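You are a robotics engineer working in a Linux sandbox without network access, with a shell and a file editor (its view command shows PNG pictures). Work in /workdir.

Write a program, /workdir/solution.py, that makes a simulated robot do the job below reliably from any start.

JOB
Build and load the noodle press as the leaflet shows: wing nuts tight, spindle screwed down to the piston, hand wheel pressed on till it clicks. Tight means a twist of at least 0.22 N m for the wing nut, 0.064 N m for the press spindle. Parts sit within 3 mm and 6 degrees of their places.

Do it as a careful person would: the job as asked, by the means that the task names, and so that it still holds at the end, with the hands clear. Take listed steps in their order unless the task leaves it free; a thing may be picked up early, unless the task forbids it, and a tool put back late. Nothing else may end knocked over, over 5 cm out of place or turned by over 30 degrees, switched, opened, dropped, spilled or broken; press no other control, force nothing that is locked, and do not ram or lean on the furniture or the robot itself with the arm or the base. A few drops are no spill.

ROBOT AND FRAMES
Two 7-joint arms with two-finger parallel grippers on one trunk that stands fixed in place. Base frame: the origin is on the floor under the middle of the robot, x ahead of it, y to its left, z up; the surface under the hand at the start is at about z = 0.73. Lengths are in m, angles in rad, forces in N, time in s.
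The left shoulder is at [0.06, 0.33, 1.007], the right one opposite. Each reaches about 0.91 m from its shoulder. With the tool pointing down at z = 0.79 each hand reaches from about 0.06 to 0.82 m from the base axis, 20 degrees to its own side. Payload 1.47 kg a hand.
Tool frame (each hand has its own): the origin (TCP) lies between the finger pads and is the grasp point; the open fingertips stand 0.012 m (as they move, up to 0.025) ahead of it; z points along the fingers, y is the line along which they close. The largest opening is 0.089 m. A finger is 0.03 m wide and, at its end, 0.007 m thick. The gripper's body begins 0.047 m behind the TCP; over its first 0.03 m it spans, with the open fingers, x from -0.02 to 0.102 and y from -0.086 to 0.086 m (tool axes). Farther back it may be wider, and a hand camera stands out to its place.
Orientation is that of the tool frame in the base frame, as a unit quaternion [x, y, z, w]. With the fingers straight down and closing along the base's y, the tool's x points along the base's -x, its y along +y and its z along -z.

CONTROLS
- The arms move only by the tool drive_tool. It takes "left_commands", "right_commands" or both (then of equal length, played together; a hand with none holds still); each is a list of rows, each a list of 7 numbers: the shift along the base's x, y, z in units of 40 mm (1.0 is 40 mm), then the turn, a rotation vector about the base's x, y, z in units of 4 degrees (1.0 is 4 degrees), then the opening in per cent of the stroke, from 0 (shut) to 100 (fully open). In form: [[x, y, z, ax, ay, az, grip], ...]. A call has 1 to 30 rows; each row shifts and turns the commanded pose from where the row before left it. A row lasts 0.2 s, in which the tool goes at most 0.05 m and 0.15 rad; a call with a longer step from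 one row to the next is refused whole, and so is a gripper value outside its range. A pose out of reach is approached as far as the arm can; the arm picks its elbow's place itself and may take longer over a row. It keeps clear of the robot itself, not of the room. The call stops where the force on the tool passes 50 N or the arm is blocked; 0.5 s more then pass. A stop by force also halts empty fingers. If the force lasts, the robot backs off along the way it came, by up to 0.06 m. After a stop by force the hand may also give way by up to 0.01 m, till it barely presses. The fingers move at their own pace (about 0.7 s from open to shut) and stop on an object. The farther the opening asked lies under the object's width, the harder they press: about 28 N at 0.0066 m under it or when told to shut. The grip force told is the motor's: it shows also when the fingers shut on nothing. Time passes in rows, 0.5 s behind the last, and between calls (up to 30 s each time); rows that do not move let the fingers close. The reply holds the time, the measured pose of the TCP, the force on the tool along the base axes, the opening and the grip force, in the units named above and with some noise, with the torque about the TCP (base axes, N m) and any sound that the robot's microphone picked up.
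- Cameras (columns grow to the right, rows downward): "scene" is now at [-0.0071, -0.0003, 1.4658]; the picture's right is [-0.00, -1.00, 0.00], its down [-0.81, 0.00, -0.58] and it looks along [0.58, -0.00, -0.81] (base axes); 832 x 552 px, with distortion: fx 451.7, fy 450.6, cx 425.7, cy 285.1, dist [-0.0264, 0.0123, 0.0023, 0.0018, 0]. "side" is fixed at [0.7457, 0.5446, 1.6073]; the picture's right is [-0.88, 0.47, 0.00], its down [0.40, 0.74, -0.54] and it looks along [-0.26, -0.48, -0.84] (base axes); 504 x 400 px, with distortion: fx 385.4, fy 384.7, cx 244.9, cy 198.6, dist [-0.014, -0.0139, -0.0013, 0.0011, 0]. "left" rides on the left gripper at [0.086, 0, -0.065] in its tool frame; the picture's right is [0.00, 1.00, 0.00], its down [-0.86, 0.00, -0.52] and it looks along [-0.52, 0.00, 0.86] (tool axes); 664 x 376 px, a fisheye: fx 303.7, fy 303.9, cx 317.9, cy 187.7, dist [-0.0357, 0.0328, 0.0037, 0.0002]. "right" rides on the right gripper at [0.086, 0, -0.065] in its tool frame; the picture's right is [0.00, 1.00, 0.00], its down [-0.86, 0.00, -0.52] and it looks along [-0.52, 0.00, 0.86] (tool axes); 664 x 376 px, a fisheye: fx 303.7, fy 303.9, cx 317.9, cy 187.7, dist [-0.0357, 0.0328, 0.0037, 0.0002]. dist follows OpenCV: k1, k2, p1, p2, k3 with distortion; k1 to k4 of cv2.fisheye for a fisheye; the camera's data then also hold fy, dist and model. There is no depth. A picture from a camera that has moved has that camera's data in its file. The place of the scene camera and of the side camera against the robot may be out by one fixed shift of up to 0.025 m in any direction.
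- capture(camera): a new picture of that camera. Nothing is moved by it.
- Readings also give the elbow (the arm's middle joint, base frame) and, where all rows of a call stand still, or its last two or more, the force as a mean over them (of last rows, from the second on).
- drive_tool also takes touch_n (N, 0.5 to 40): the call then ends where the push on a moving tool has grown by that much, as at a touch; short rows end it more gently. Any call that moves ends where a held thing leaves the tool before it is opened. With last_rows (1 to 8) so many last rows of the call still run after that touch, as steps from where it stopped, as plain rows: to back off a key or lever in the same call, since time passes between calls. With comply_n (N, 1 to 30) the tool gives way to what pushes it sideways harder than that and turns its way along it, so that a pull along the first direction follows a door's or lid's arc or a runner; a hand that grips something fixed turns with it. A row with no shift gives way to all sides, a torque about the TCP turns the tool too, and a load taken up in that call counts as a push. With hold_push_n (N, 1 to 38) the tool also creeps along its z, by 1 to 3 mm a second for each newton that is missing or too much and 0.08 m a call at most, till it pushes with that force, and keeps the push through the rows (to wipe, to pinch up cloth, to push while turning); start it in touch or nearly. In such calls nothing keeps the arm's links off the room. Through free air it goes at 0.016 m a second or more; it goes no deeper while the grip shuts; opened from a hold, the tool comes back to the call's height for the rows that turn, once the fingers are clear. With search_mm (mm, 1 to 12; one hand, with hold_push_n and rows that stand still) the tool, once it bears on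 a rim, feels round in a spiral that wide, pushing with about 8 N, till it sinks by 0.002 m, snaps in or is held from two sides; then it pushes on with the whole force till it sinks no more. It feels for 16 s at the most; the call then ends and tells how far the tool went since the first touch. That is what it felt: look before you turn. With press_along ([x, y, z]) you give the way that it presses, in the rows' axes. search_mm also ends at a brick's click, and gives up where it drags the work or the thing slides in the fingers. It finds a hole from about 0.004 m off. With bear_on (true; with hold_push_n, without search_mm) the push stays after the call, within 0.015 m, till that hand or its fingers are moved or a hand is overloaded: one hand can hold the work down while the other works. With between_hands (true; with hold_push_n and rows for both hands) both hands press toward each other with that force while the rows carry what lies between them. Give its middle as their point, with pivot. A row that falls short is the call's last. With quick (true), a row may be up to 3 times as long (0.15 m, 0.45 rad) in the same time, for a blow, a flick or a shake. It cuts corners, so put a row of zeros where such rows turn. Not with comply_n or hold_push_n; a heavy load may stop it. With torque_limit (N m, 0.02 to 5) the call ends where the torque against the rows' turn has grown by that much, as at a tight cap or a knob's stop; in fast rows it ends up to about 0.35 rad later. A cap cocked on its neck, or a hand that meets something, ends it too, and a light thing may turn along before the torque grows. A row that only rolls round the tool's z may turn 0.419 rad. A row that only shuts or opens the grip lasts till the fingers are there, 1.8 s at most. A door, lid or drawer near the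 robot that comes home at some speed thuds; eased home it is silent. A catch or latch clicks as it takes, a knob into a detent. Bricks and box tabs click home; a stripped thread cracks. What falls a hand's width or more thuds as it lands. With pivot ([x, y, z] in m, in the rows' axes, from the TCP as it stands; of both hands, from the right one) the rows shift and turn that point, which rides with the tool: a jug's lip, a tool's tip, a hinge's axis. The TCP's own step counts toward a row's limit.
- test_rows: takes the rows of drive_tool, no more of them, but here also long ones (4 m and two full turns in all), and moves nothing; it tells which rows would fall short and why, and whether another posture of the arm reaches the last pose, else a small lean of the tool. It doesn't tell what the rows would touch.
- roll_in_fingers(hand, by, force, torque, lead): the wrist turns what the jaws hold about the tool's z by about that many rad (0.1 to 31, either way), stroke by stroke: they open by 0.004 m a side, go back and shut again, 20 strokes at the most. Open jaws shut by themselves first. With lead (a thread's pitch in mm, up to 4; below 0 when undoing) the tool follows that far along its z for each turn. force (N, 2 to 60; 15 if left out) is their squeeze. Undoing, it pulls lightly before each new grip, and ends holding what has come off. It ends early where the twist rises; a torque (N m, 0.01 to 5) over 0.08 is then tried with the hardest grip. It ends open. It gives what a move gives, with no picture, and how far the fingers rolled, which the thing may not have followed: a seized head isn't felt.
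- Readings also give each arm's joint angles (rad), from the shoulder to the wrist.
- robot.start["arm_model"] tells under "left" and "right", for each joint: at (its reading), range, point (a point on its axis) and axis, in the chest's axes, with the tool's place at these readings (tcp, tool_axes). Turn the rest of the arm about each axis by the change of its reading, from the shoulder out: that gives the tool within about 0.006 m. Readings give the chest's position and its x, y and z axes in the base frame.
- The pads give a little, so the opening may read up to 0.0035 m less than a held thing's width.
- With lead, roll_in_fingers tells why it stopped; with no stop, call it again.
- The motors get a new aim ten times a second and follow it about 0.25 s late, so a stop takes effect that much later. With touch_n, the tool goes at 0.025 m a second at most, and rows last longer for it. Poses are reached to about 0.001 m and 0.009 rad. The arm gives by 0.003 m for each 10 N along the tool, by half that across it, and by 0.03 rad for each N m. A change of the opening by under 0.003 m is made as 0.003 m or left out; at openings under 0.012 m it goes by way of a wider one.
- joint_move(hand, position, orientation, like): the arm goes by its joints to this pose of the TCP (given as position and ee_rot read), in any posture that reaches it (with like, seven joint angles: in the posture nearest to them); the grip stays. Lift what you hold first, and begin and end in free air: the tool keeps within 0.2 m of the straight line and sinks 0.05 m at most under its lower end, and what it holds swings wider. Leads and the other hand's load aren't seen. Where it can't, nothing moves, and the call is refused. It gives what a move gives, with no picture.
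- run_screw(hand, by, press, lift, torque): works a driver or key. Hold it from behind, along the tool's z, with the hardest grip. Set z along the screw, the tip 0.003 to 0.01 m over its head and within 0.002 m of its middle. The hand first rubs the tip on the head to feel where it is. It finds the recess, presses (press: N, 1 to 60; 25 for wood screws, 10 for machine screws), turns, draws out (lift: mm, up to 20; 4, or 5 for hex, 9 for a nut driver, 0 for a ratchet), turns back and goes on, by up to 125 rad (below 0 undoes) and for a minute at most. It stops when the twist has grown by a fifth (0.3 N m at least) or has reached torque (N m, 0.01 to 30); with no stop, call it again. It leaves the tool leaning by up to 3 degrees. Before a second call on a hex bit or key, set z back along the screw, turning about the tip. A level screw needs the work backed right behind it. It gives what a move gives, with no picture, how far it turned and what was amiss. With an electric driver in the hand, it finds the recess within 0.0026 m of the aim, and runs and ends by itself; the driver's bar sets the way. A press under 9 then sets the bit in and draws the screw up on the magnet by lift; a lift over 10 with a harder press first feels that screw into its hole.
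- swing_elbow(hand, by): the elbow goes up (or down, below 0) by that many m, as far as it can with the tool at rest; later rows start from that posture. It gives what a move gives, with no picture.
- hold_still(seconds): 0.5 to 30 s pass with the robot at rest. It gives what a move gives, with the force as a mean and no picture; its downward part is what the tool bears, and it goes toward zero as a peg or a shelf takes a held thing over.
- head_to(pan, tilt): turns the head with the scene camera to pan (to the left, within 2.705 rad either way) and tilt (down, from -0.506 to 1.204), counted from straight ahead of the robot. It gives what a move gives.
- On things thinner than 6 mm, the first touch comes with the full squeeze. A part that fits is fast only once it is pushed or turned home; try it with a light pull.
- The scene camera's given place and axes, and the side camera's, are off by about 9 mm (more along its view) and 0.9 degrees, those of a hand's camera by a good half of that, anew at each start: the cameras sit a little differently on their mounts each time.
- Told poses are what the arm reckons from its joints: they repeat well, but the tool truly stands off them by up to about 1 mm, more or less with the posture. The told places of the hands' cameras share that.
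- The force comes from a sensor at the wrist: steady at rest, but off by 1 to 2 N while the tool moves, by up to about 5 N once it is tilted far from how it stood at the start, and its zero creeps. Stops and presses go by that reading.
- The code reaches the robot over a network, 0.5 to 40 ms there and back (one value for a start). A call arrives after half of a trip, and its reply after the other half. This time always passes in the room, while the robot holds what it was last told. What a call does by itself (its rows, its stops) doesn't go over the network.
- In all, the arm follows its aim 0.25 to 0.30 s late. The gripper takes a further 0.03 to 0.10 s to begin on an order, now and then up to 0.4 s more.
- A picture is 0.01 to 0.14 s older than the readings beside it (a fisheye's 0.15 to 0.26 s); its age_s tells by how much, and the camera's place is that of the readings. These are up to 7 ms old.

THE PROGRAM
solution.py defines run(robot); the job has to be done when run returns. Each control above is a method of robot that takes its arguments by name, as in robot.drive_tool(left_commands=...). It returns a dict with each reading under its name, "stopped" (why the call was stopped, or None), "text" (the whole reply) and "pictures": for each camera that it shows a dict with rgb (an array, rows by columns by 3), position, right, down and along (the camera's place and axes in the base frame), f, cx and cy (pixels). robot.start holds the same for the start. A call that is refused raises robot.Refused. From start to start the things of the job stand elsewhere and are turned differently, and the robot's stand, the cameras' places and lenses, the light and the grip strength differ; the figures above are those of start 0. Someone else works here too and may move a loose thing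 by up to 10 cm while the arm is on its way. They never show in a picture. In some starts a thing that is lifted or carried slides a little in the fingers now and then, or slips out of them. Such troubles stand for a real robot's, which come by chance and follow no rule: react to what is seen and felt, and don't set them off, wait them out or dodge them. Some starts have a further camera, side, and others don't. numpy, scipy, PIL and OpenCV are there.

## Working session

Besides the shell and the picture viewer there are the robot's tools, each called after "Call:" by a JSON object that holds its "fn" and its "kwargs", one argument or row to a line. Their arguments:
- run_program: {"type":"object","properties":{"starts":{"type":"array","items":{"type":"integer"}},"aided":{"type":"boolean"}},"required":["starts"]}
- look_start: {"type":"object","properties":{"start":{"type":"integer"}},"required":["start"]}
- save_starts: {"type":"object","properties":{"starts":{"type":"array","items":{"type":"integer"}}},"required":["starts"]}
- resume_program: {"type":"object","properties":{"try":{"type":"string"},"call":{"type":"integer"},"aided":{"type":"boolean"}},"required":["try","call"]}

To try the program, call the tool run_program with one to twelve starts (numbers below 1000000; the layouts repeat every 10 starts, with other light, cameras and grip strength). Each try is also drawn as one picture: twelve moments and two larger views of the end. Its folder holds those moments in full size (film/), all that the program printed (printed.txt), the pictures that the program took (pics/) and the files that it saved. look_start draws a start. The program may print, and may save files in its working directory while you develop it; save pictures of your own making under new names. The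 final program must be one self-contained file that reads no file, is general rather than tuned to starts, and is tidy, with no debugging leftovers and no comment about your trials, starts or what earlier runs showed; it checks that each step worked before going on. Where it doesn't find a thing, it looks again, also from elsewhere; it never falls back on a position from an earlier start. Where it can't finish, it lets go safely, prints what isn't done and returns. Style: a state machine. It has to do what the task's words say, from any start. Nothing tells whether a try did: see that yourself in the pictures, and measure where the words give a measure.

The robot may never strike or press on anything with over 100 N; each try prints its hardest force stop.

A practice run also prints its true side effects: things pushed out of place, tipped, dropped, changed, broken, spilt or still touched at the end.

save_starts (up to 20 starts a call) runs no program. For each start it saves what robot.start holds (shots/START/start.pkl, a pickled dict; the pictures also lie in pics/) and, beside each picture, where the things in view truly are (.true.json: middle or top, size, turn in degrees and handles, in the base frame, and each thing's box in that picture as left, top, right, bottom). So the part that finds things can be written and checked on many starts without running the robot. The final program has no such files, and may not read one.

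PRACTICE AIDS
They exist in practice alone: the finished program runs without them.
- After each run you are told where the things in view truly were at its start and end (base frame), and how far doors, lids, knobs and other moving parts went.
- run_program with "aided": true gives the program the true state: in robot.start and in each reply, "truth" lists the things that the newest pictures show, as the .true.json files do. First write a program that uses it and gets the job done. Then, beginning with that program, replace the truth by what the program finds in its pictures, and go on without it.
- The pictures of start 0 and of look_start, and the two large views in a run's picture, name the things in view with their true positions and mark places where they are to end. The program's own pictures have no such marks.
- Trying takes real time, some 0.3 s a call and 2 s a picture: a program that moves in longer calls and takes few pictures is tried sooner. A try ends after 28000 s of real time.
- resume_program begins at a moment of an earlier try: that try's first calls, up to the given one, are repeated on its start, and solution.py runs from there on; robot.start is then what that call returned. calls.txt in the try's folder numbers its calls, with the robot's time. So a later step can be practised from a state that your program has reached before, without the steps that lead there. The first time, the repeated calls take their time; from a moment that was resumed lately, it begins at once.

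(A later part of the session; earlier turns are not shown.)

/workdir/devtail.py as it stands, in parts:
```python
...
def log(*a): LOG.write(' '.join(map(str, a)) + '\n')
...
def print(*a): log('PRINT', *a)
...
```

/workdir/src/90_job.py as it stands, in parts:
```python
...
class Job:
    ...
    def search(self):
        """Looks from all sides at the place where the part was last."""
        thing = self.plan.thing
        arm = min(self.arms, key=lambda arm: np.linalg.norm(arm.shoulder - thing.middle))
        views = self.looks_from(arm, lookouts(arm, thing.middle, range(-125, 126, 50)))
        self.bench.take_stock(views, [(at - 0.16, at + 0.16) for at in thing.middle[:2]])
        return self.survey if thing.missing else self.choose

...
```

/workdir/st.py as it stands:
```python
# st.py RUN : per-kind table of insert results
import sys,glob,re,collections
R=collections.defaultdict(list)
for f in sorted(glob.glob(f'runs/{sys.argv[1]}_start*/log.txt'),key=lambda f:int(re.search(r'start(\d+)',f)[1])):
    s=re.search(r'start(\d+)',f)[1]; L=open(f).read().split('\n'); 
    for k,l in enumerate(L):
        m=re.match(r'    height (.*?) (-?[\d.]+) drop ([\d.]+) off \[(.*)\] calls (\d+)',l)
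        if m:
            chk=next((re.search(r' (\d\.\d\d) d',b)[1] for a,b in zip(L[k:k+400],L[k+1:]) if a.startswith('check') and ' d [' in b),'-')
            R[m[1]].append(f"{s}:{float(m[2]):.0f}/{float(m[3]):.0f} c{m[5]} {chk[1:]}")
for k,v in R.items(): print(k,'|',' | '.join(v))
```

```bash
cd /workdir; grep -l search_mm ex*.py t*.py tmp/src_v011/* tmp/src_v016/* 2>/dev/null; grep -al search_mm runs/*/log.txt runs/*/calls.txt 2>/dev/null | head
```

```text
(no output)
```

```bash
cd /workdir && python3 st.py 016; python3 pr.py 016 018
```

```text
bowl | 0:0/0 c2  | 1:-0/0 c2  | 2:1/0 c2  | 3:-0/0 c2  | 4:0/0 c2  | 5:2/0 c8  | 6:-0/0 c2  | 7:-0/0 c2  | 8:-0/0 c2  | 9:0/0 c2 
copper die | 0:-0/0 c2  | 1:-0/0 c4  | 2:0/0 c6  | 3:0/0 c2  | 4:0/0 c2  | 5:1/0 c22  | 6:0/0 c6  | 7:-0/0 c8  | 8:-0/0 c6  | 9:-0/0 c4 
black die | 0:-0/0 c6  | 1:0/0 c4  | 2:-0/0 c13  | 3:1/0 c6  | 4:-0/0 c2  | 5:0/0 c2  | 6:1/0 c8  | 7:-0/0 c4  | 8:0/0 c4  | 9:0/0 c6 
sieve | 0:-1/0 c2  | 1:-1/0 c2  | 2:0/0 c2  | 3:-1/0 c2  | 4:-1/0 c2  | 5:-1/0 c2  | 6:-1/0 c2  | 7:-1/0 c2  | 8:-1/0 c2  | 9:-1/0 c2 
short pillar | 0:1/3 c7  | 0:2/3 c17  | 1:19/18 c5  | 1:18/18 c5  | 2:3/3 c6  | 2:2/3 c6  | 3:2/3 c8  | 3:2/3 c7  | 4:4/3 c7  | 4:18/18 c9  | 5:2/3 c6  | 5:3/3 c6  | 6:19/18 c5  | 6:18/18 c11  | 7:3/3 c6  | 7:18/18 c5  | 8:18/18 c5  | 8:19/18 c5  | 9:18/18 c5  | 9:18/18 c5 
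yoke | 0:10/10 c5  | 1:0/0 c5  | 2:1/0 c7  | 3:1/0 c5  | 4:-0/0 c5  | 5:-0/0 c5  | 6:-0/0 c7  | 7:0/0 c5  | 8:-0/0 c5  | 9:1/0 c5 
brass die | 0:3/3 c2  | 1:3/3 c2  | 2:4/3 c2  | 3:3/3 c2  | 4:4/3 c2  | 5:3/3 c2  | 6:3/3 c2  | 7:3/3 c2  | 8:4/3 c2  | 9:4/3 c2 
seal | 0:-0/0 c2  | 1:-0/0 c2  | 2:2/0 c2  | 3:-0/0 c2  | 3:-1/0 c2  | 5:14/14 c2  | 7:-1/0 c2  | 9:0/0 c2 
spindle | 1:3/3 c2  | 2:-0/0 c2  | 3:3/3 c2  | 9:-1/0 c2 
barrel | 2:-0/0 c2  | 3:-0/0 c2  | 7:-0/0 c2  | 9:-0/0 c2 
dough | 2:39/40 c2  | 3:40/40 c2  | 7:40/40 c2  | 9:40/40 c2 
piston | 2:10/10 c2  | 3:9/10 c2  | 7:10/10 c2  | 9:11/10 c2 
long pillar | 2:5/6 c9  | 2:-0/0 c5  | 3:0/0 c2  | 3:-0/0 c9  | 3:4/3 c5  | 7:5/6 c5  | 7:5/6 c5  | 9:5/6 c16  | 9:-0/0 c5 
bridge | 2:0/0 c2  | 2:0/0 c5  | 3:-0/0 c2  | 3:1/0 c14  | 7:0/0 c2  | 7:0/0 c5  | 9:-0/0 c2  | 9:-0/0 c5 
wing nut | 2:-3/0 c17  | 2:0/0 c2  | 2:-2/0 c2  | 3:-3/0 c2  | 7:-2/0 c6  | 7:-0/0 c2  | 7:-4/0 c2  | 9:-3/0 c2  | 9:-2/0 c4 
wing nut screw | 2:-12/0 c33  | 2:-11/0 c1  | 2:-11/0 c15  | 2:-11/0 c19  | 2:-11/0 c8  | 2:-11/0 c14  | 2:-11/0 c4  | 2:-11/0 c4  | 3:-12/0 c24  | 3:-12/0 c4  | 3:-12/0 c1  | 3:-12/0 c5  | 3:-12/0 c5  | 3:-12/0 c1  | 3:-12/0 c4  | 3:-12/0 c1  | 3:-12/0 c4  | 3:-12/0 c4  | 7:-12/0 c34  | 7:-12/0 c4  | 7:-12/0 c1  | 7:-11/0 c5  | 7:-11/0 c5  | 7:-12/0 c1  | 7:-13/0 c30  | 7:-13/0 c1  | 7:-13/0 c4  | 7:-13/0 c4  | 7:-13/0 c10  | 7:-13/0 c1  | 7:-13/0 c4  | 7:-13/0 c4  | 9:-12/0 c54  | 9:-12/0 c34  | 9:-12/0 c4  | 9:-12/0 c15 
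wing nut tighten | 2:-11/0 c37  | 2:-11/0 c34  | 2:-11/0 c21  | 2:-11/0 c34  | 2:-11/0 c34  | 2:-11/0 c34  | 2:-11/0 c34  | 2:-11/0 c24  | 3:-11/0 c34  | 3:-12/0 c34  | 3:-11/0 c34  | 3:-11/0 c34  | 3:-12/0 c34  | 3:-12/0 c34  | 3:-11/0 c34  | 3:-12/0 c34  | 3:-11/0 c34  | 3:-12/0 c29  | 7:-11/0 c34  | 7:-11/0 c34  | 7:-11/0 c37  | 7:-12/0 c34  | 7:-11/0 c34  | 7:-11/0 c32  | 7:-13/0 c34  | 7:-13/0 c34  | 7:-13/0 c34  | 7:-13/0 c34  | 7:-13/0 c34  | 7:-13/0 c34  | 7:-13/0 c34  | 7:-13/0 c11  | 9:-12/0 c24  | 9:-12/0 c34  | 9:-12/0 c34  | 9:-12/0 c22 
spindle screw | 2:-15/0 c24  | 2:-8/0 c1  | 9:-21/0 c25  | 9:-21/0 c4  | 9:-21/0 c1 
spindle tighten | 2:-15/0 c11  | 2:-9/0 c9  | 9:-22/0 c34  | 9:-21/0 c34  | 9:-22/0 c24 
wheel | 9:-2/0 c8 
black die 17 dist 1.1 cos free 0.74 pre 0.58 disp 0.02 |F| 1.0
short pillar 14 dist 1.1 cos free 0.70 pre 0.61 disp 0.17 |F| 0.5
copper die 20 dist 1.2 cos free 0.49 pre 0.62 disp 0.21 |F| 0.7
yoke 2 dist 1.0 cos free 0.64 pre 0.32 disp -0.26 |F| 0.6
long pillar 9 dist 1.0 cos free 0.63 pre 0.56 disp 0.17 |F| 1.0
wing nut 11 dist 2.1 cos free 0.42 pre 0.21 disp 0.55 |F| 0.7
bridge 4 dist 1.8 cos free 0.94 pre 0.30 disp 0.70 |F| 0.3
bowl 3 dist 1.1 cos free 0.87 pre 0.70 disp -0.53 |F| 0.9
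wheel 16 dist 1.3 cos free 0.64 pre 0.60 disp 0.78 |F| 0.7
wheel
[0.1 0. ] F[0.3 0.6] d[0.7 0.6] h-0.7 ; [0.8 0.9] F[1.1 1.1] d[0.8 0.5] h0.0 ; [0.1 0.6] F[0.4 1.1] d[0.8 0.8] h-0.5 ; [ 0.7 -0.4] F[ 0.4 -0.1] d[0.8 0.2] h-0.6 ; [1.  0.6] F[ 0.8 -0. ] d[1.  0.2] h0.0 ; [0.9 0.6] F[0.5 0.1] d[ 0.5 -0.1] h-0.1 ; [ 1.1 -0.5] F[ 0.3 -0.1] d[0.6 0.2] h-1.7 ; [3.2 0.9] F[-0.3 -0.5] d[0.  0.1] h0.0 ; [ 1.3 -0.1] F[1.1 0.4] d[0.9 0.2] h-1.5 ; [1.8 0.7] F[0.5 0.3] d[0.7 0.4] h-0.9 ; [0.7 0. ] F[0.2 0.4] d[0.1 1.1] h-1.8 ; [0.5 0.9] F[0.4 0.2] d[1.  0.5] h-1.4 ; [2.4 0.7] F[-0.6 -0.3] d[0.2 0.2] h0.0 ; [1.2 1.1] F[0.  0.4] d[0.6 0.8] h-0.7
long pillar
[-0.6  0.7] F[-0.7  0.5] d[ 0.2 -0.2] h0.0 ; [-0.8  0.3] F[-0.4  0.3] d[-0.1  0.1] h-0.3 ; [-0.7 -1. ] F[-1.   0.5] d[ 0.1 -0.1] h0.0 ; [-0.4 -0.9] F[-0.6  0.1] d[0.7 0.1] h-17.2 ; [-0.6 -0.6] F[-1.   0.2] d[-0.4  0.1] h-1.0 ; [-1.6  0.8] F[-0.4  0.1] d[0.2 0. ] h0.0 ; [-0.1  0. ] F[-0.7  0.5] d[-0.6  0.3] h-1.2 ; [-1.   0.2] F[-2.8  0.4] d[-0.6  0. ] h-0.3 ; [ 0.1 -0.9] F[-1.1 -0.1] d[-0.7 -0.5] h-1.3
copper die
[-0.5 -0.1] F[-0.7  0.2] d[-0.1  0. ] h0.0 ; [-0.3  0.4] F[-0.9 -0.3] d[0.1 0.4] h-1.1 ; [-1.  -0.2] F[-0.9 -0.4] d[-0.1  0.1] h0.0 ; [-0.9  0.3] F[ 0.3 -0.3] d[ 0.3 -0.4] h-0.8 ; [-1.5  0.3] F[ 0. -0.] d[-0.1 -0.3] h-1.4 ; [-1.4 -0.6] F[ 0.  -0.1] d[-0.3 -0.1] h0.0 ; [-1.2  0.7] F[-0.3 -0. ] d[-0.1  0. ] h-1.7 ; [-0.5  1.1] F[-0.1  0.1] d[0.5 0. ] h-1.7 ; [0.5 0. ] F[ 0.2 -0.1] d[ 0.  -0.1] h-0.4 ; [-0.6 -1.1] F[ 0.5 -0.6] d[ 0.1 -0.1] h-0.9 ; [-1.7  0.8] F[ 0.2 -0.1] d[-0.5  0. ] h-1.4 ; [-1.6 -1.3] F[ 0.4 -1.3] d[ 0.2 -1.4] h-0.9 ; [-0.2 -0.5] F[-0.6 -0.4] d[-0.2  0.2] h-1.6 ; [-0.9 -0.3] F[-1.4 -0.2] d[-0.4  0.1] h0.0
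```

```bash
cd /workdir && cat > pr2.py <<'EOF'
# replay recorded probes through a belief update
import re,glob,sys,collections,itertools,numpy as np
np.set_printoptions(precision=1,suppress=True)
S=[]
for f in [f for a in sys.argv[1:] for f in sorted(glob.glob(f'runs/{a}_start*/log.txt'))]:
    last=None; on=False
    for l in open(f):
        m=re.match(r"  #(\d+) t\d+ .*? n(\d+) (\{.*\})? \[(.*?)\] F \[(.*?)\] T \[(.*?)\] w",l)
        if l.startswith('insert'): on=True; kind=re.match(r'insert \[\d+\] (.*) #',l)[1]; free=last[1]; P=[]
        elif l.startswith('    height') and on:
            on=False; off=np.array(re.search(r'off \[(.*?)\]',l)[1].split(),float)
            o=P[-1][1][:2]-off
            if len(P)>1: S.append((kind,off,[(pre[0][:2]-o,p[:2]-o,p[2],F[:2]-free[:2],F[:2]-pre[1][:2]) for pre,p,F,T in P[:-1]]))
        elif 'TROUBLE' in l: on=False
        if m:
            cur=(np.array(eval(m[4]))*1e3,np.array(eval(m[5])),np.array(eval(m[6])))
            if on and not m[3]: pre=cur; P.append(None)
            if on and m[3]: P[-1]=(pre,*cur)
            last=cur
g=np.arange(-4,4.01,.2); O=np.stack(np.meshgrid(g,g),-1).reshape(-1,2)
def run(s0=1,e=.7,k=1,cap=1.5,kd=0,sz=99,R=2.5,mix=0,by=None):
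    out=collections.defaultdict(list)
    for kind,h,P in S:
        b=1/(1+(O**2).sum(1)/s0**2)**2; res=[]; z0=P[0][2]
        for pre,p,z,F,F2 in P:
            if z<z0-7: b=1/(1+((O-p)**2).sum(1)/.7**2)**2; res=[]; z0=z
            a=O-p; d=np.linalg.norm(a,axis=1)+1e-9
            cue=k*((1-mix)*F+mix*F2)+kd*(p-pre); cue=cue*min(1,cap/(np.linalg.norm(cue)+1e-9))
            b=b*(1-.95*np.exp(-.5*(d/e)**2))*np.exp(a@cue/d)
            res.append(z-np.minimum(d,R))
            w=b*np.exp(-.5*len(res)*np.var(res,0)/sz**2)
            out[kind].append(np.linalg.norm(O[w.argmax()]-h))
    al=np.concatenate(list(out.values()))
    return (np.minimum(al,2.5).mean(),(al<.7).mean(),out)
if __name__=='__main__':
    print(len(S),sum(len(s[2]) for s in S),'hole offsets',np.percentile([np.linalg.norm(s[1]) for s in S],[25,50,75,95]))
    r=run(); print('old %.2f %.2f'%r[:2],{k:round(np.mean(v),1) for k,v in r[2].items()})
    R=[]
    for p in itertools.product((1,1.5,2.2),(.35,.5,.7),(2,4),(1.5,3),(0,1),(99,.8,.5),(2.5,),(0,.5)):
        R.append((run(*p),p))
    R.sort(key=lambda r:r[0][0])
    for r,p in R[:12]: print('%.2f %.2f'%r[:2],p,{k:round(float(np.mean(v)),1) for k,v in r[2].items()})
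EOF
python3 pr2.py 014 016 018
```

```text
37 96 hole offsets [0.6 0.9 1.2 2.3]
old 1.03 0.36 {'black die': np.float64(0.8), 'short pillar': np.float64(0.8), 'copper die': np.float64(1.0), 'yoke': np.float64(0.4), 'long pillar': np.float64(0.8), 'wing nut': np.float64(2.1), 'bridge': np.float64(0.9), 'bowl': np.float64(0.5), 'wheel': np.float64(1.2)}
0.73 0.59 (1.5, 0.35, 2, 1.5, 0, 0.8, 2.5, 0.5) {'black die': 0.6, 'short pillar': 0.7, 'copper die': 0.8, 'yoke': 0.4, 'long pillar': 0.6, 'wing nut': 1.1, 'bridge': 0.9, 'bowl': 0.6, 'wheel': 0.7}
0.73 0.58 (1.5, 0.35, 4, 3, 0, 0.8, 2.5, 0.5) {'black die': 0.7, 'short pillar': 0.7, 'copper die': 0.9, 'yoke': 0.5, 'long pillar': 0.7, 'wing nut': 1.2, 'bridge': 0.6, 'bowl': 0.6, 'wheel': 0.5}
0.74 0.57 (1.5, 0.35, 2, 3, 0, 0.8, 2.5, 0.5) {'black die': 0.7, 'short pillar': 0.7, 'copper die': 0.8, 'yoke': 0.4, 'long pillar': 0.6, 'wing nut': 1.1, 'bridge': 0.9, 'bowl': 0.6, 'wheel': 0.7}
0.74 0.53 (1.5, 0.35, 2, 1.5, 1, 99, 2.5, 0.5) {'black die': 0.8, 'short pillar': 0.8, 'copper die': 0.8, 'yoke': 0.7, 'long pillar': 0.6, 'wing nut': 0.8, 'bridge': 1.2, 'bowl': 0.8, 'wheel': 0.5}
0.75 0.58 (1, 0.35, 4, 1.5, 1, 0.8, 2.5, 0.5) {'black die': 0.7, 'short pillar': 0.7, 'copper die': 0.9, 'yoke': 0.6, 'long pillar': 0.6, 'wing nut': 1.2, 'bridge': 0.9, 'bowl': 0.7, 'wheel': 0.5}
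0.75 0.56 (1, 0.35, 4, 3, 1, 0.8, 2.5, 0.5) {'black die': 0.7, 'short pillar': 0.7, 'copper die': 0.9, 'yoke': 0.6, 'long pillar': 0.6, 'wing nut': 1.0, 'bridge': 0.9, 'bowl': 0.6, 'wheel': 0.5}
0.76 0.57 (1.5, 0.35, 4, 1.5, 0, 0.8, 2.5, 0.5) {'black die': 0.7, 'short pillar': 0.7, 'copper die': 0.9, 'yoke': 0.6, 'long pillar': 0.6, 'wing nut': 1.7, 'bridge': 0.6, 'bowl': 0.7, 'wheel': 0.5}
0.76 0.52 (1.5, 0.35, 2, 3, 1, 99, 2.5, 0.5) {'black die': 0.8, 'short pillar': 0.8, 'copper die': 0.8, 'yoke': 0.7, 'long pillar': 0.6, 'wing nut': 0.8, 'bridge': 1.2, 'bowl': 0.8, 'wheel': 0.5}
0.76 0.53 (1, 0.35, 4, 3, 1, 99, 2.5, 0.5) {'black die': 0.7, 'short pillar': 0.7, 'copper die': 0.8, 'yoke': 0.6, 'long pillar': 0.6, 'wing nut': 1.1, 'bridge': 1.1, 'bowl': 0.6, 'wheel': 0.7}
0.76 0.57 (1.5, 0.35, 4, 1.5, 0, 0.5, 2.5, 0.5) {'black die': 0.7, 'short pillar': 0.7, 'copper die': 1.1, 'yoke': 0.6, 'long pillar': 0.6, 'wing nut': 1.3, 'bridge': 0.6, 'bowl': 0.8, 'wheel': 0.4}
0.76 0.56 (1, 0.35, 2, 3, 1, 0.8, 2.5, 0.5) {'black die': 0.8, 'short pillar': 0.7, 'copper die': 0.9, 'yoke': 0.6, 'long pillar': 0.6, 'wing nut': 0.8, 'bridge': 0.9, 'bowl': 0.7, 'wheel': 0.6}
0.76 0.58 (2.2, 0.35, 2, 3, 0, 0.8, 2.5, 0.5) {'black die': 0.7, 'short pillar': 0.7, 'copper die': 1.0, 'yoke': 0.4, 'long pillar': 0.7, 'wing nut': 1.2, 'bridge': 0.6, 'bowl': 0.7, 'wheel': 0.6}
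```

```bash
cd /workdir && cat > pr3.py <<'EOF'
import sys; sys.argv=['x','014','016','018']
from pr2 import *
def run2(s0,e,k,cap,kd,kz,mix):
    out=collections.defaultdict(list)
    for kind,h,P in S:
        b=1/(1+(O**2).sum(1)/s0**2)**2; deep=1e9
        for pre,p,z,F,F2 in P:
            if z<deep-7: b=1/(1+((O-p)**2).sum(1)/s0**2)**2
            deep=min(deep,z)
            a=O-p; d=np.linalg.norm(a,axis=1)+1e-9
            cue=k*((1-mix)*F+mix*F2)+kd*(p-pre)
            b=b*(1-.95*np.exp(-.5*(d/(e+kz*min(z-deep,2)))**2))*np.exp(np.clip(a@cue/d,-cap,cap))
            out[kind].append(np.linalg.norm(O[b.argmax()]-h))
    al=np.concatenate(list(out.values()))
    return (np.minimum(al,2.5).mean(),(al<.7).mean(),out)
R=[(run2(*p),p) for p in itertools.product((1.2,1.5,2),(.3,.4,.5),(1.5,2,3),(1.5,3),(0,.5,1),(0,.2,.4),(0,.5,1))]
R.sort(key=lambda r:r[0][0])
for r,p in R[:12]+[x for x in R if x[1][-1]==1][:4]+[x for x in R if x[1][-1]==0][:4]: print('%.2f %.2f'%r[:2],p,{k[:7]:round(float(np.mean(v)),1) for k,v in r[2].items()})
EOF
python3 pr3.py
```

```text
0.78 0.57 (1.2, 0.3, 3, 3, 0.5, 0.2, 0) {'black d': 0.7, 'short p': 0.6, 'copper ': 1.1, 'yoke': 0.8, 'long pi': 0.7, 'wing nu': 1.1, 'bridge': 0.9, 'bowl': 0.9, 'wheel': 0.5}
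0.78 0.57 (1.2, 0.3, 3, 3, 0.5, 0, 0) {'black d': 0.8, 'short p': 0.6, 'copper ': 1.1, 'yoke': 0.8, 'long pi': 0.7, 'wing nu': 1.2, 'bridge': 0.9, 'bowl': 0.9, 'wheel': 0.5}
0.79 0.52 (1.5, 0.3, 3, 3, 0.5, 0.2, 0.5) {'black d': 0.8, 'short p': 0.7, 'copper ': 1.0, 'yoke': 0.8, 'long pi': 0.7, 'wing nu': 1.2, 'bridge': 1.1, 'bowl': 0.9, 'wheel': 0.6}
0.79 0.48 (2, 0.3, 3, 3, 0, 0.4, 0.5) {'black d': 0.7, 'short p': 0.7, 'copper ': 1.0, 'yoke': 0.8, 'long pi': 0.7, 'wing nu': 1.2, 'bridge': 1.0, 'bowl': 0.8, 'wheel': 0.5}
0.79 0.50 (1.5, 0.3, 3, 3, 0.5, 0.4, 0.5) {'black d': 0.7, 'short p': 0.6, 'copper ': 1.0, 'yoke': 0.8, 'long pi': 0.7, 'wing nu': 1.2, 'bridge': 1.1, 'bowl': 0.9, 'wheel': 0.6}
0.79 0.50 (1.5, 0.4, 2, 1.5, 0, 0, 0.5) {'black d': 0.7, 'short p': 0.6, 'copper ': 0.8, 'yoke': 0.7, 'long pi': 0.7, 'wing nu': 1.8, 'bridge': 0.8, 'bowl': 1.0, 'wheel': 0.6}
0.79 0.58 (1.5, 0.3, 1.5, 1.5, 0, 0, 0.5) {'black d': 0.7, 'short p': 0.7, 'copper ': 0.8, 'yoke': 0.8, 'long pi': 0.7, 'wing nu': 1.7, 'bridge': 0.9, 'bowl': 0.9, 'wheel': 0.5}
0.79 0.53 (1.2, 0.3, 2, 3, 0.5, 0.2, 0.5) {'black d': 0.8, 'short p': 0.6, 'copper ': 0.9, 'yoke': 1.0, 'long pi': 0.7, 'wing nu': 1.1, 'bridge': 1.1, 'bowl': 1.0, 'wheel': 0.6}
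0.79 0.48 (2, 0.3, 3, 3, 0, 0, 0.5) {'black d': 0.6, 'short p': 0.7, 'copper ': 1.0, 'yoke': 0.8, 'long pi': 0.7, 'wing nu': 1.5, 'bridge': 1.0, 'bowl': 0.8, 'wheel': 0.5}
0.79 0.52 (1.5, 0.3, 3, 3, 0, 0.4, 0.5) {'black d': 0.7, 'short p': 0.7, 'copper ': 1.0, 'yoke': 0.8, 'long pi': 0.7, 'wing nu': 1.5, 'bridge': 0.9, 'bowl': 0.9, 'wheel': 0.5}
0.79 0.49 (1.2, 0.5, 2, 1.5, 0, 0, 0.5) {'black d': 0.7, 'short p': 0.6, 'copper ': 0.8, 'yoke': 0.7, 'long pi': 0.7, 'wing nu': 1.8, 'bridge': 0.9, 'bowl': 1.1, 'wheel': 0.6}
0.80 0.51 (1.5, 0.3, 3, 3, 0.5, 0, 0.5) {'black d': 0.8, 'short p': 0.7, 'copper ': 0.9, 'yoke': 0.8, 'long pi': 0.7, 'wing nu': 1.2, 'bridge': 1.1, 'bowl': 0.9, 'wheel': 0.6}
0.81 0.50 (1.5, 0.3, 3, 3, 0, 0.2, 1) {'black d': 0.8, 'short p': 0.8, 'copper ': 0.8, 'yoke': 1.0, 'long pi': 0.7, 'wing nu': 1.2, 'bridge': 1.2, 'bowl': 1.0, 'wheel': 0.7}
0.81 0.47 (1.5, 0.4, 3, 3, 0, 0.2, 1) {'black d': 0.8, 'short p': 0.8, 'copper ': 0.8, 'yoke': 0.9, 'long pi': 0.7, 'wing nu': 1.3, 'bridge': 1.2, 'bowl': 1.0, 'wheel': 0.7}
0.82 0.48 (1.5, 0.3, 3, 3, 0, 0.4, 1) {'black d': 0.8, 'short p': 0.8, 'copper ': 0.8, 'yoke': 1.0, 'long pi': 0.7, 'wing nu': 1.2, 'bridge': 1.2, 'bowl': 1.0, 'wheel': 0.7}
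0.82 0.52 (1.5, 0.3, 3, 3, 0, 0, 1) {'black d': 0.8, 'short p': 0.9, 'copper ': 0.8, 'yoke': 1.0, 'long pi': 0.7, 'wing nu': 1.2, 'bridge': 1.2, 'bowl': 1.0, 'wheel': 0.7}
0.78 0.57 (1.2, 0.3, 3, 3, 0.5, 0.2, 0) {'black d': 0.7, 'short p': 0.6, 'copper ': 1.1, 'yoke': 0.8, 'long pi': 0.7, 'wing nu': 1.1, 'bridge': 0.9, 'bowl': 0.9, 'wheel': 0.5}
0.78 0.57 (1.2, 0.3, 3, 3, 0.5, 0, 0) {'black d': 0.8, 'short p': 0.6, 'copper ': 1.1, 'yoke': 0.8, 'long pi': 0.7, 'wing nu': 1.2, 'bridge': 0.9, 'bowl': 0.9, 'wheel': 0.5}
0.80 0.56 (1.2, 0.3, 3, 3, 0.5, 0.4, 0) {'black d': 0.8, 'short p': 0.6, 'copper ': 1.1, 'yoke': 0.8, 'long pi': 0.7, 'wing nu': 1.2, 'bridge': 0.9, 'bowl': 0.9, 'wheel': 0.5}
0.80 0.56 (1.5, 0.3, 3, 3, 0.5, 0, 0) {'black d': 0.7, 'short p': 0.6, 'copper ': 1.1, 'yoke': 0.8, 'long pi': 0.7, 'wing nu': 1.2, 'bridge': 1.0, 'bowl': 0.9, 'wheel': 0.5}
```

```bash
cd /workdir && ls runs/018_start9 | head -20; awk '/choose \[18\]/{f=1} f' runs/018_start9/log.txt | grep -a -E "^(choose|align|insert|press|PRINT)|height|fit (base|spindle)|truth-b|inhand wheel 0.0015" | cut -c1-150 | sed -n 20,90p; for s in 0 1 2 3 4 5 6 7 8 9; do grep -a -o "w 0.05[0-9]* [0-9.]*" runs/016_start$s/log.txt | awk '{if($3>m)m=$3}END{printf "%s ",m}'; done
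```

```text
calls.txt
dev.pkl
film
film.png
log.txt
pics
printed.txt
solution.py
    fit base 0.66 d [0.13 0.1  0.  ] rot [ 0.    0.   -0.08] at [0.5676, -0.0202, 0.73]
    fit spindle 0.53 d [-0.05 -0.06  0.  ] rot [0. 0. 0.] at [0.5808, -0.0213, 0.87]
insert [18] wheel #650
    height wheel -1.2 drop 0.0 off [1.41 0.15] calls 8 offset [1.46 2.8  0.02]
press [18] wheel #658
PRINT wheel: the arm fell short
PRINT wheel: the arm fell short
align [18] wheel #667
    inhand wheel 0.0015 0.13 d [-0.14  1.4  -0.78] rot [-0.  -0.9 -0. ]
insert [18] wheel #667
    height wheel -1.8 drop 0.0 off [0.52 0.27] calls 2 offset [ 192.22 -205.8     0.25]
choose [18] wheel #672
    inhand wheel 0.0015 0.48 d [0.22 0.41 0.31] rot [-0.    1.52  0.  ]
align [18] wheel #686
    inhand wheel 0.0015 0.40 d [0.08 0.13 0.05] rot [-0.    0.52  0.  ]
    fit base 0.65 d [-0.16 -0.01  0.  ] rot [0.   0.   0.01] at [0.5674, -0.0202, 0.73]
    fit spindle 0.54 d [0.06 0.15 0.  ] rot [0. 0. 0.] at [0.5807, -0.0212, 0.87]
insert [18] wheel #686
    inhand wheel 0.0015 0.41 d [0.04 0.11 0.07] rot [-0.    0.29  0.  ]
    height wheel -0.9 drop 0.0 off [2.2  0.32] calls 13 offset [2.25 3.1  0.24]
press [18] wheel #699
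PRINT wheel: the arm fell short
PRINT wheel: the arm fell short
align [18] wheel #708
    inhand wheel 0.0015 0.11 d [ 0.05  2.06 -0.76] rot [-0.    0.32 -0.  ]
insert [18] wheel #708
    height wheel -1.5 drop 0.0 off [0.37 0.07] calls 2 offset [ 192.32 -205.5     0.14]
choose [18] wheel #713
    inhand wheel 0.0015 0.49 d [0.23 0.87 0.07] rot [ 0.   1.7 -0. ]
align [18] wheel #727
    inhand wheel 0.0015 0.41 d [0.06 0.04 0.13] rot [-0.    0.41 -0.  ]
    fit base 0.66 d [0.1 0.1 0. ] rot [ 0.    0.   -0.01] at [0.5675, -0.0201, 0.73]
    fit spindle 0.52 d [-0.06 -0.18  0.  ] rot [0. 0. 0.] at [0.5807, -0.0212, 0.87]
insert [18] wheel #727
    inhand wheel 0.0015 0.41 d [0.03 0.1  0.11] rot [0.   0.22 0.  ]
    inhand wheel 0.0015 0.42 d [0.04 0.06 0.07] rot [-0.    0.29  0.  ]
    inhand wheel 0.0015 0.42 d [0.03 0.09 0.12] rot [ 0.    0.22 -0.  ]
PRINT wheel: the part does not go into its seat
align [18] wheel #763
    inhand wheel 0.0015 0.41 d [ 0.03 -0.06  0.06] rot [0.  0.2 0. ]
insert [18] wheel #763
    height wheel -0.2 drop 0.0 off [0.04 0.06] calls 2 offset [ 192.67 -204.2     0.07]
choose [18] wheel #768
    inhand wheel 0.0015 0.48 d [0.21 0.54 0.42] rot [-0.    1.56 -0.  ]
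align [18] wheel #782
    inhand wheel 0.0015 0.40 d [ 0.04 -0.09  0.1 ] rot [-0.    0.28  0.  ]
    fit base 0.64 d [ 0.1 -0.3  0. ] rot [0.   0.   0.14] at [0.5676, -0.0204, 0.73]
    fit spindle 0.51 d [0.11 0.1  0.  ] rot [0. 0. 0.] at [0.5809, -0.0214, 0.87]
insert [18] wheel #782
    inhand wheel 0.0015 0.41 d [ 0.02 -0.05  0.04] rot [0.   0.14 0.  ]
    height wheel -1.0 drop 0.0 off [1.5  0.91] calls 13 offset [1.79 3.   0.16]
press [18] wheel #795
PRINT wheel: the arm fell short
PRINT wheel: the arm fell short
align [18] wheel #804
    inhand wheel 0.0015 0.13 d [ 0.61 -0.94  0.66] rot [-0.    4.22  0.  ]
insert [18] wheel #804
    height wheel -1.5 drop 0.0 off [0.62 0.45] calls 2 offset [ 192.32 -205.5     0.16]
choose [18] wheel #811
PRINT Not done: wheel
28.4 28.5 28.6 28.4 28.4 28.7 28.4 28.4 28.4 28.4 
```

```bash
cd /workdir && cat ov.py; cat ed.py; python3 ov.py 018_start9 | tail -42
```

```text
# ov.py run n1 n2 ... : overlays ; no n -> list
exec(open('/workdir/vis.py').read())
run=sys.argv[1]; Ls=looks(run)
if len(sys.argv)==2: print([(n,L['state'],L['kind']) for n,L in Ls.items() if L['state']!='survey'])
else:
    ns=[int(a) for a in sys.argv[2:] if a.isdigit()]; raw='raw' in sys.argv
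    sheet([overlay(Ls[n],[] if raw else None,2 if len(ns)==1 else 1) for n in ns],2 if len(ns)>1 else 1)
def sub(f,a,b,n=1):
    import glob
    f=glob.glob(f'/workdir/src/{f}*')[0] if f.isdigit() else f
    s=open(f).read(); assert a in s,(f,a); open(f,'w').write(s.replace(a,b,n))
[(352, 'approach', 'wing nut'), (356, 'take', 'wing nut'), (359, 'take', 'wing nut'), (363, 'carry', 'wing nut'), (365, 'carry', 'wing nut'), (433, 'check', 'wing nut'), (436, 'approach', 'wing nut'), (440, 'take', 'wing nut'), (443, 'take', 'wing nut'), (446, 'carry', 'wing nut'), (448, 'carry', 'wing nut'), (517, 'check', 'wing nut'), (519, 'approach', 'spindle'), (523, 'take', 'spindle'), (526, 'take', 'spindle'), (530, 'carry', 'spindle'), (532, 'carry', 'spindle'), (537, 'check', 'spindle'), (539, 'approach', 'spindle'), (543, 'take', 'spindle'), (581, 'check', 'spindle'), (583, 'approach', 'wheel'), (587, 'take', 'wheel'), (590, 'take', 'wheel'), (593, 'carry', 'wheel'), (595, 'carry', 'wheel'), (604, 'insert', 'wheel'), (613, 'insert', 'wheel'), (622, 'insert', 'wheel'), (631, 'carry', 'wheel'), (636, 'check', 'wheel'), (638, 'approach', 'wheel'), (642, 'take', 'wheel'), (645, 'take', 'wheel'), (648, 'carry', 'wheel'), (650, 'carry', 'wheel'), (667, 'carry', 'wheel'), (672, 'check', 'wheel'), (674, 'approach', 'wheel'), (678, 'take', 'wheel'), (681, 'take', 'wheel'), (684, 'carry', 'wheel'), (686, 'carry', 'wheel'), (695, 'insert', 'wheel'), (708, 'carry', 'wheel'), (713, 'check', 'wheel'), (715, 'approach', 'wheel'), (719, 'take', 'wheel'), (722, 'take', 'wheel'), (725, 'carry', 'wheel'), (727, 'carry', 'wheel'), (736, 'insert', 'wheel'), (745, 'insert', 'wheel'), (754, 'insert', 'wheel'), (763, 'carry', 'wheel'), (768, 'check', 'wheel'), (770, 'approach', 'wheel'), (774, 'take', 'wheel'),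 (777, 'take', 'wheel'), (780, 'carry', 'wheel'), (782, 'carry', 'wheel'), (791, 'insert', 'wheel'), (804, 'carry', 'wheel'), (809, 'check', 'wheel'), (811, 'check', 'wheel')]
```

```bash
cd /workdir && cat vis.py | head -60; export OMP_NUM_THREADS=1 OPENBLAS_NUM_THREADS=1; python3 ov.py 018_start9 638 642 642 raw >/dev/null; cp tmp/a.png tmp/b.png; python3 ov.py 018_start9 642
```

```text
import glob,pickle,json,time,sys
from PIL import Image
exec(''.join(open(f).read() for f in sorted(glob.glob('/workdir/src/*.py'))))
def mkview(c,mount=np.eye(4)):
    h=c['cam']; r=c['read']
    return View(c,frame(r[h+'_position'],Rotation.from_quat(r[h+'_ee_rot']).as_matrix()),r[h+'_width'],mount)
def crop(view,shape,pose,size=330,others=(),held=False,minhalf=0,more=()):
    px=view.project(carry(pose,shape.skin)); c=(px.min(0)+px.max(0))/2; half=max(minhalf,(px.max(0)-px.min(0)).max()/2*1.2+4)
    s=size/2/half; M=np.array([[-s,0,size/2+s*c[0]],[0,-s,size/2+s*c[1]]])
    im=cv2.warpAffine((255*(view.rgb/255)**0.75).astype(np.uint8),M,(size,size),flags=cv2.INTER_CUBIC)
    for (sh,po,he),col in zip([(shape,pose,held)]+list(more),[(0,255,255),(255,0,255),(0,255,0)]*9):
        e=Edges(view,sh,po,others,0,he)
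        for p in e.pixels@M[:,:2].T+M[:,2]: cv2.circle(im,(int(p[0]*16),int(p[1]*16)),14,col,-1,cv2.LINE_AA,4)
    return im
def sheet(ims,n,f='/workdir/tmp/a.png'):
    ims=list(ims)
    while len(ims)%n: ims.append(ims[0]*0)
    Image.fromarray(np.vstack([np.hstack(ims[k:k+n]) for k in range(0,len(ims),n)])).save(f)
def label(im,t):
    cv2.putText(im,t,(3,14),cv2.FONT_HERSHEY_SIMPLEX,0.45,(255,255,255),3); cv2.putText(im,t,(3,14),cv2.FONT_HERSHEY_SIMPLEX,0.45,(200,0,0),1); return im
TN={'noodle press base':'base','noodle bowl':'bowl','bamboo sieve':'sieve','ring yoke':'yoke','press bridge':'bridge','red seal':'seal','brass barrel':'barrel','rice dough':'dough','wooden piston':'piston'}
def truth(i):
    T={}
    for f in glob.glob(f'/workdir/shots/{i}/pics/*.true.json'):
        for t in json.load(open(f))['things']: T[(t['name'],tuple(t['centre']))]=t
    return [(TN.get(t['name'],t['name']),standing(*t['centre'][:2],t['foot_top_z'][0],t['yaw'])) for t in T.values()]
def survey(i):
    M=pickle.load(open('/workdir/tmp/mounts.pkl','rb'))
    return [mkview(c,M[i,c['cam']]) for c in pickle.load(open(f'/workdir/runs/005_start{i}/pics.pkl','rb'))[1:]]
def looks(run):
    d=pickle.load(open(f'/workdir/runs/{run}/dev.pkl','rb')); out={}
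    fs=[f for f in sorted(glob.glob(f'/workdir/runs/{run}/pics/*.json'),key=lambda f:int(f.split('/')[-1].split('_')[0])) if 'true' not in f and f.endswith(('left.json','right.json'))]
    fs=[f for f in fs if not f.split('/')[-1].startswith('000_')][-len(d['looks']):]
    for L,f in zip(d['looks'],fs): L['file']=f; L['pic']=json.load(open(f)); out[L['n']]=L
    return out
def lever(k,arm):
    r=pickle.load(open(f'/workdir/shots/{k}/start.pkl','rb')); p=r['pictures'][arm]
    return frame((np.array(p['position'])-r[arm+'_position'])@camera_axes(p))
def lview(L,mount=None):
    p=dict(L['pic']); p['rgb']=np.array(Image.open(L['file'][:-4]+'png').convert('RGB'))
    if mount is None:
        mount=L['mount']
        if np.linalg.norm(mount[:3,3])<0.05: mount=lever(0,L['arm'])@mount
    return View(p,L['tool'],L['opening'],mount)
def lthings(L): return [Thing(k,p) for k,p in L['things']]
def overlay(L,kinds=None,scale=1):
    v=lview(L); im=cv2.resize((255*(v.rgb/255)**0.8).astype(np.uint8),None,fx=scale,fy=scale,interpolation=cv2.INTER_CUBIC); T=lthings(L)
    items=[(t.shape,t.pose,False) for t in T if (kinds is None or t.kind in kinds) and t.kind!='leaflet']
    if L['held'] is not None: items.append((SHAPES[L['kind']],L['tool']@L['held'],True))
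    for sh,po,he in items:
        e=Edges(v,sh,po,[(s,p) for s,p,_ in items if p is not po],0,he)
        for p in (e.pixels+0.5)*scale-0.5: cv2.circle(im,(int(p[0]*16),int(p[1]*16)),10,(255,0,255) if he else (0,255,255),-1,cv2.LINE_AA,4)
    return label(np.ascontiguousarray(im[::-1,::-1]),f"#{L['n']} {L['state']} {L['kind']}")
def pre(k):
    d=pickle.load(open(f'/workdir/tmp/pre_{k}.pkl','rb'))
    Ls=[L for L in looks(f'011_start{k}').values() if L['state']=='survey'][:20]
    return [Thing(a,b) for a,b in d['things']],[lview(L,d['mounts'][L['arm']=='right']) for L in Ls]
```

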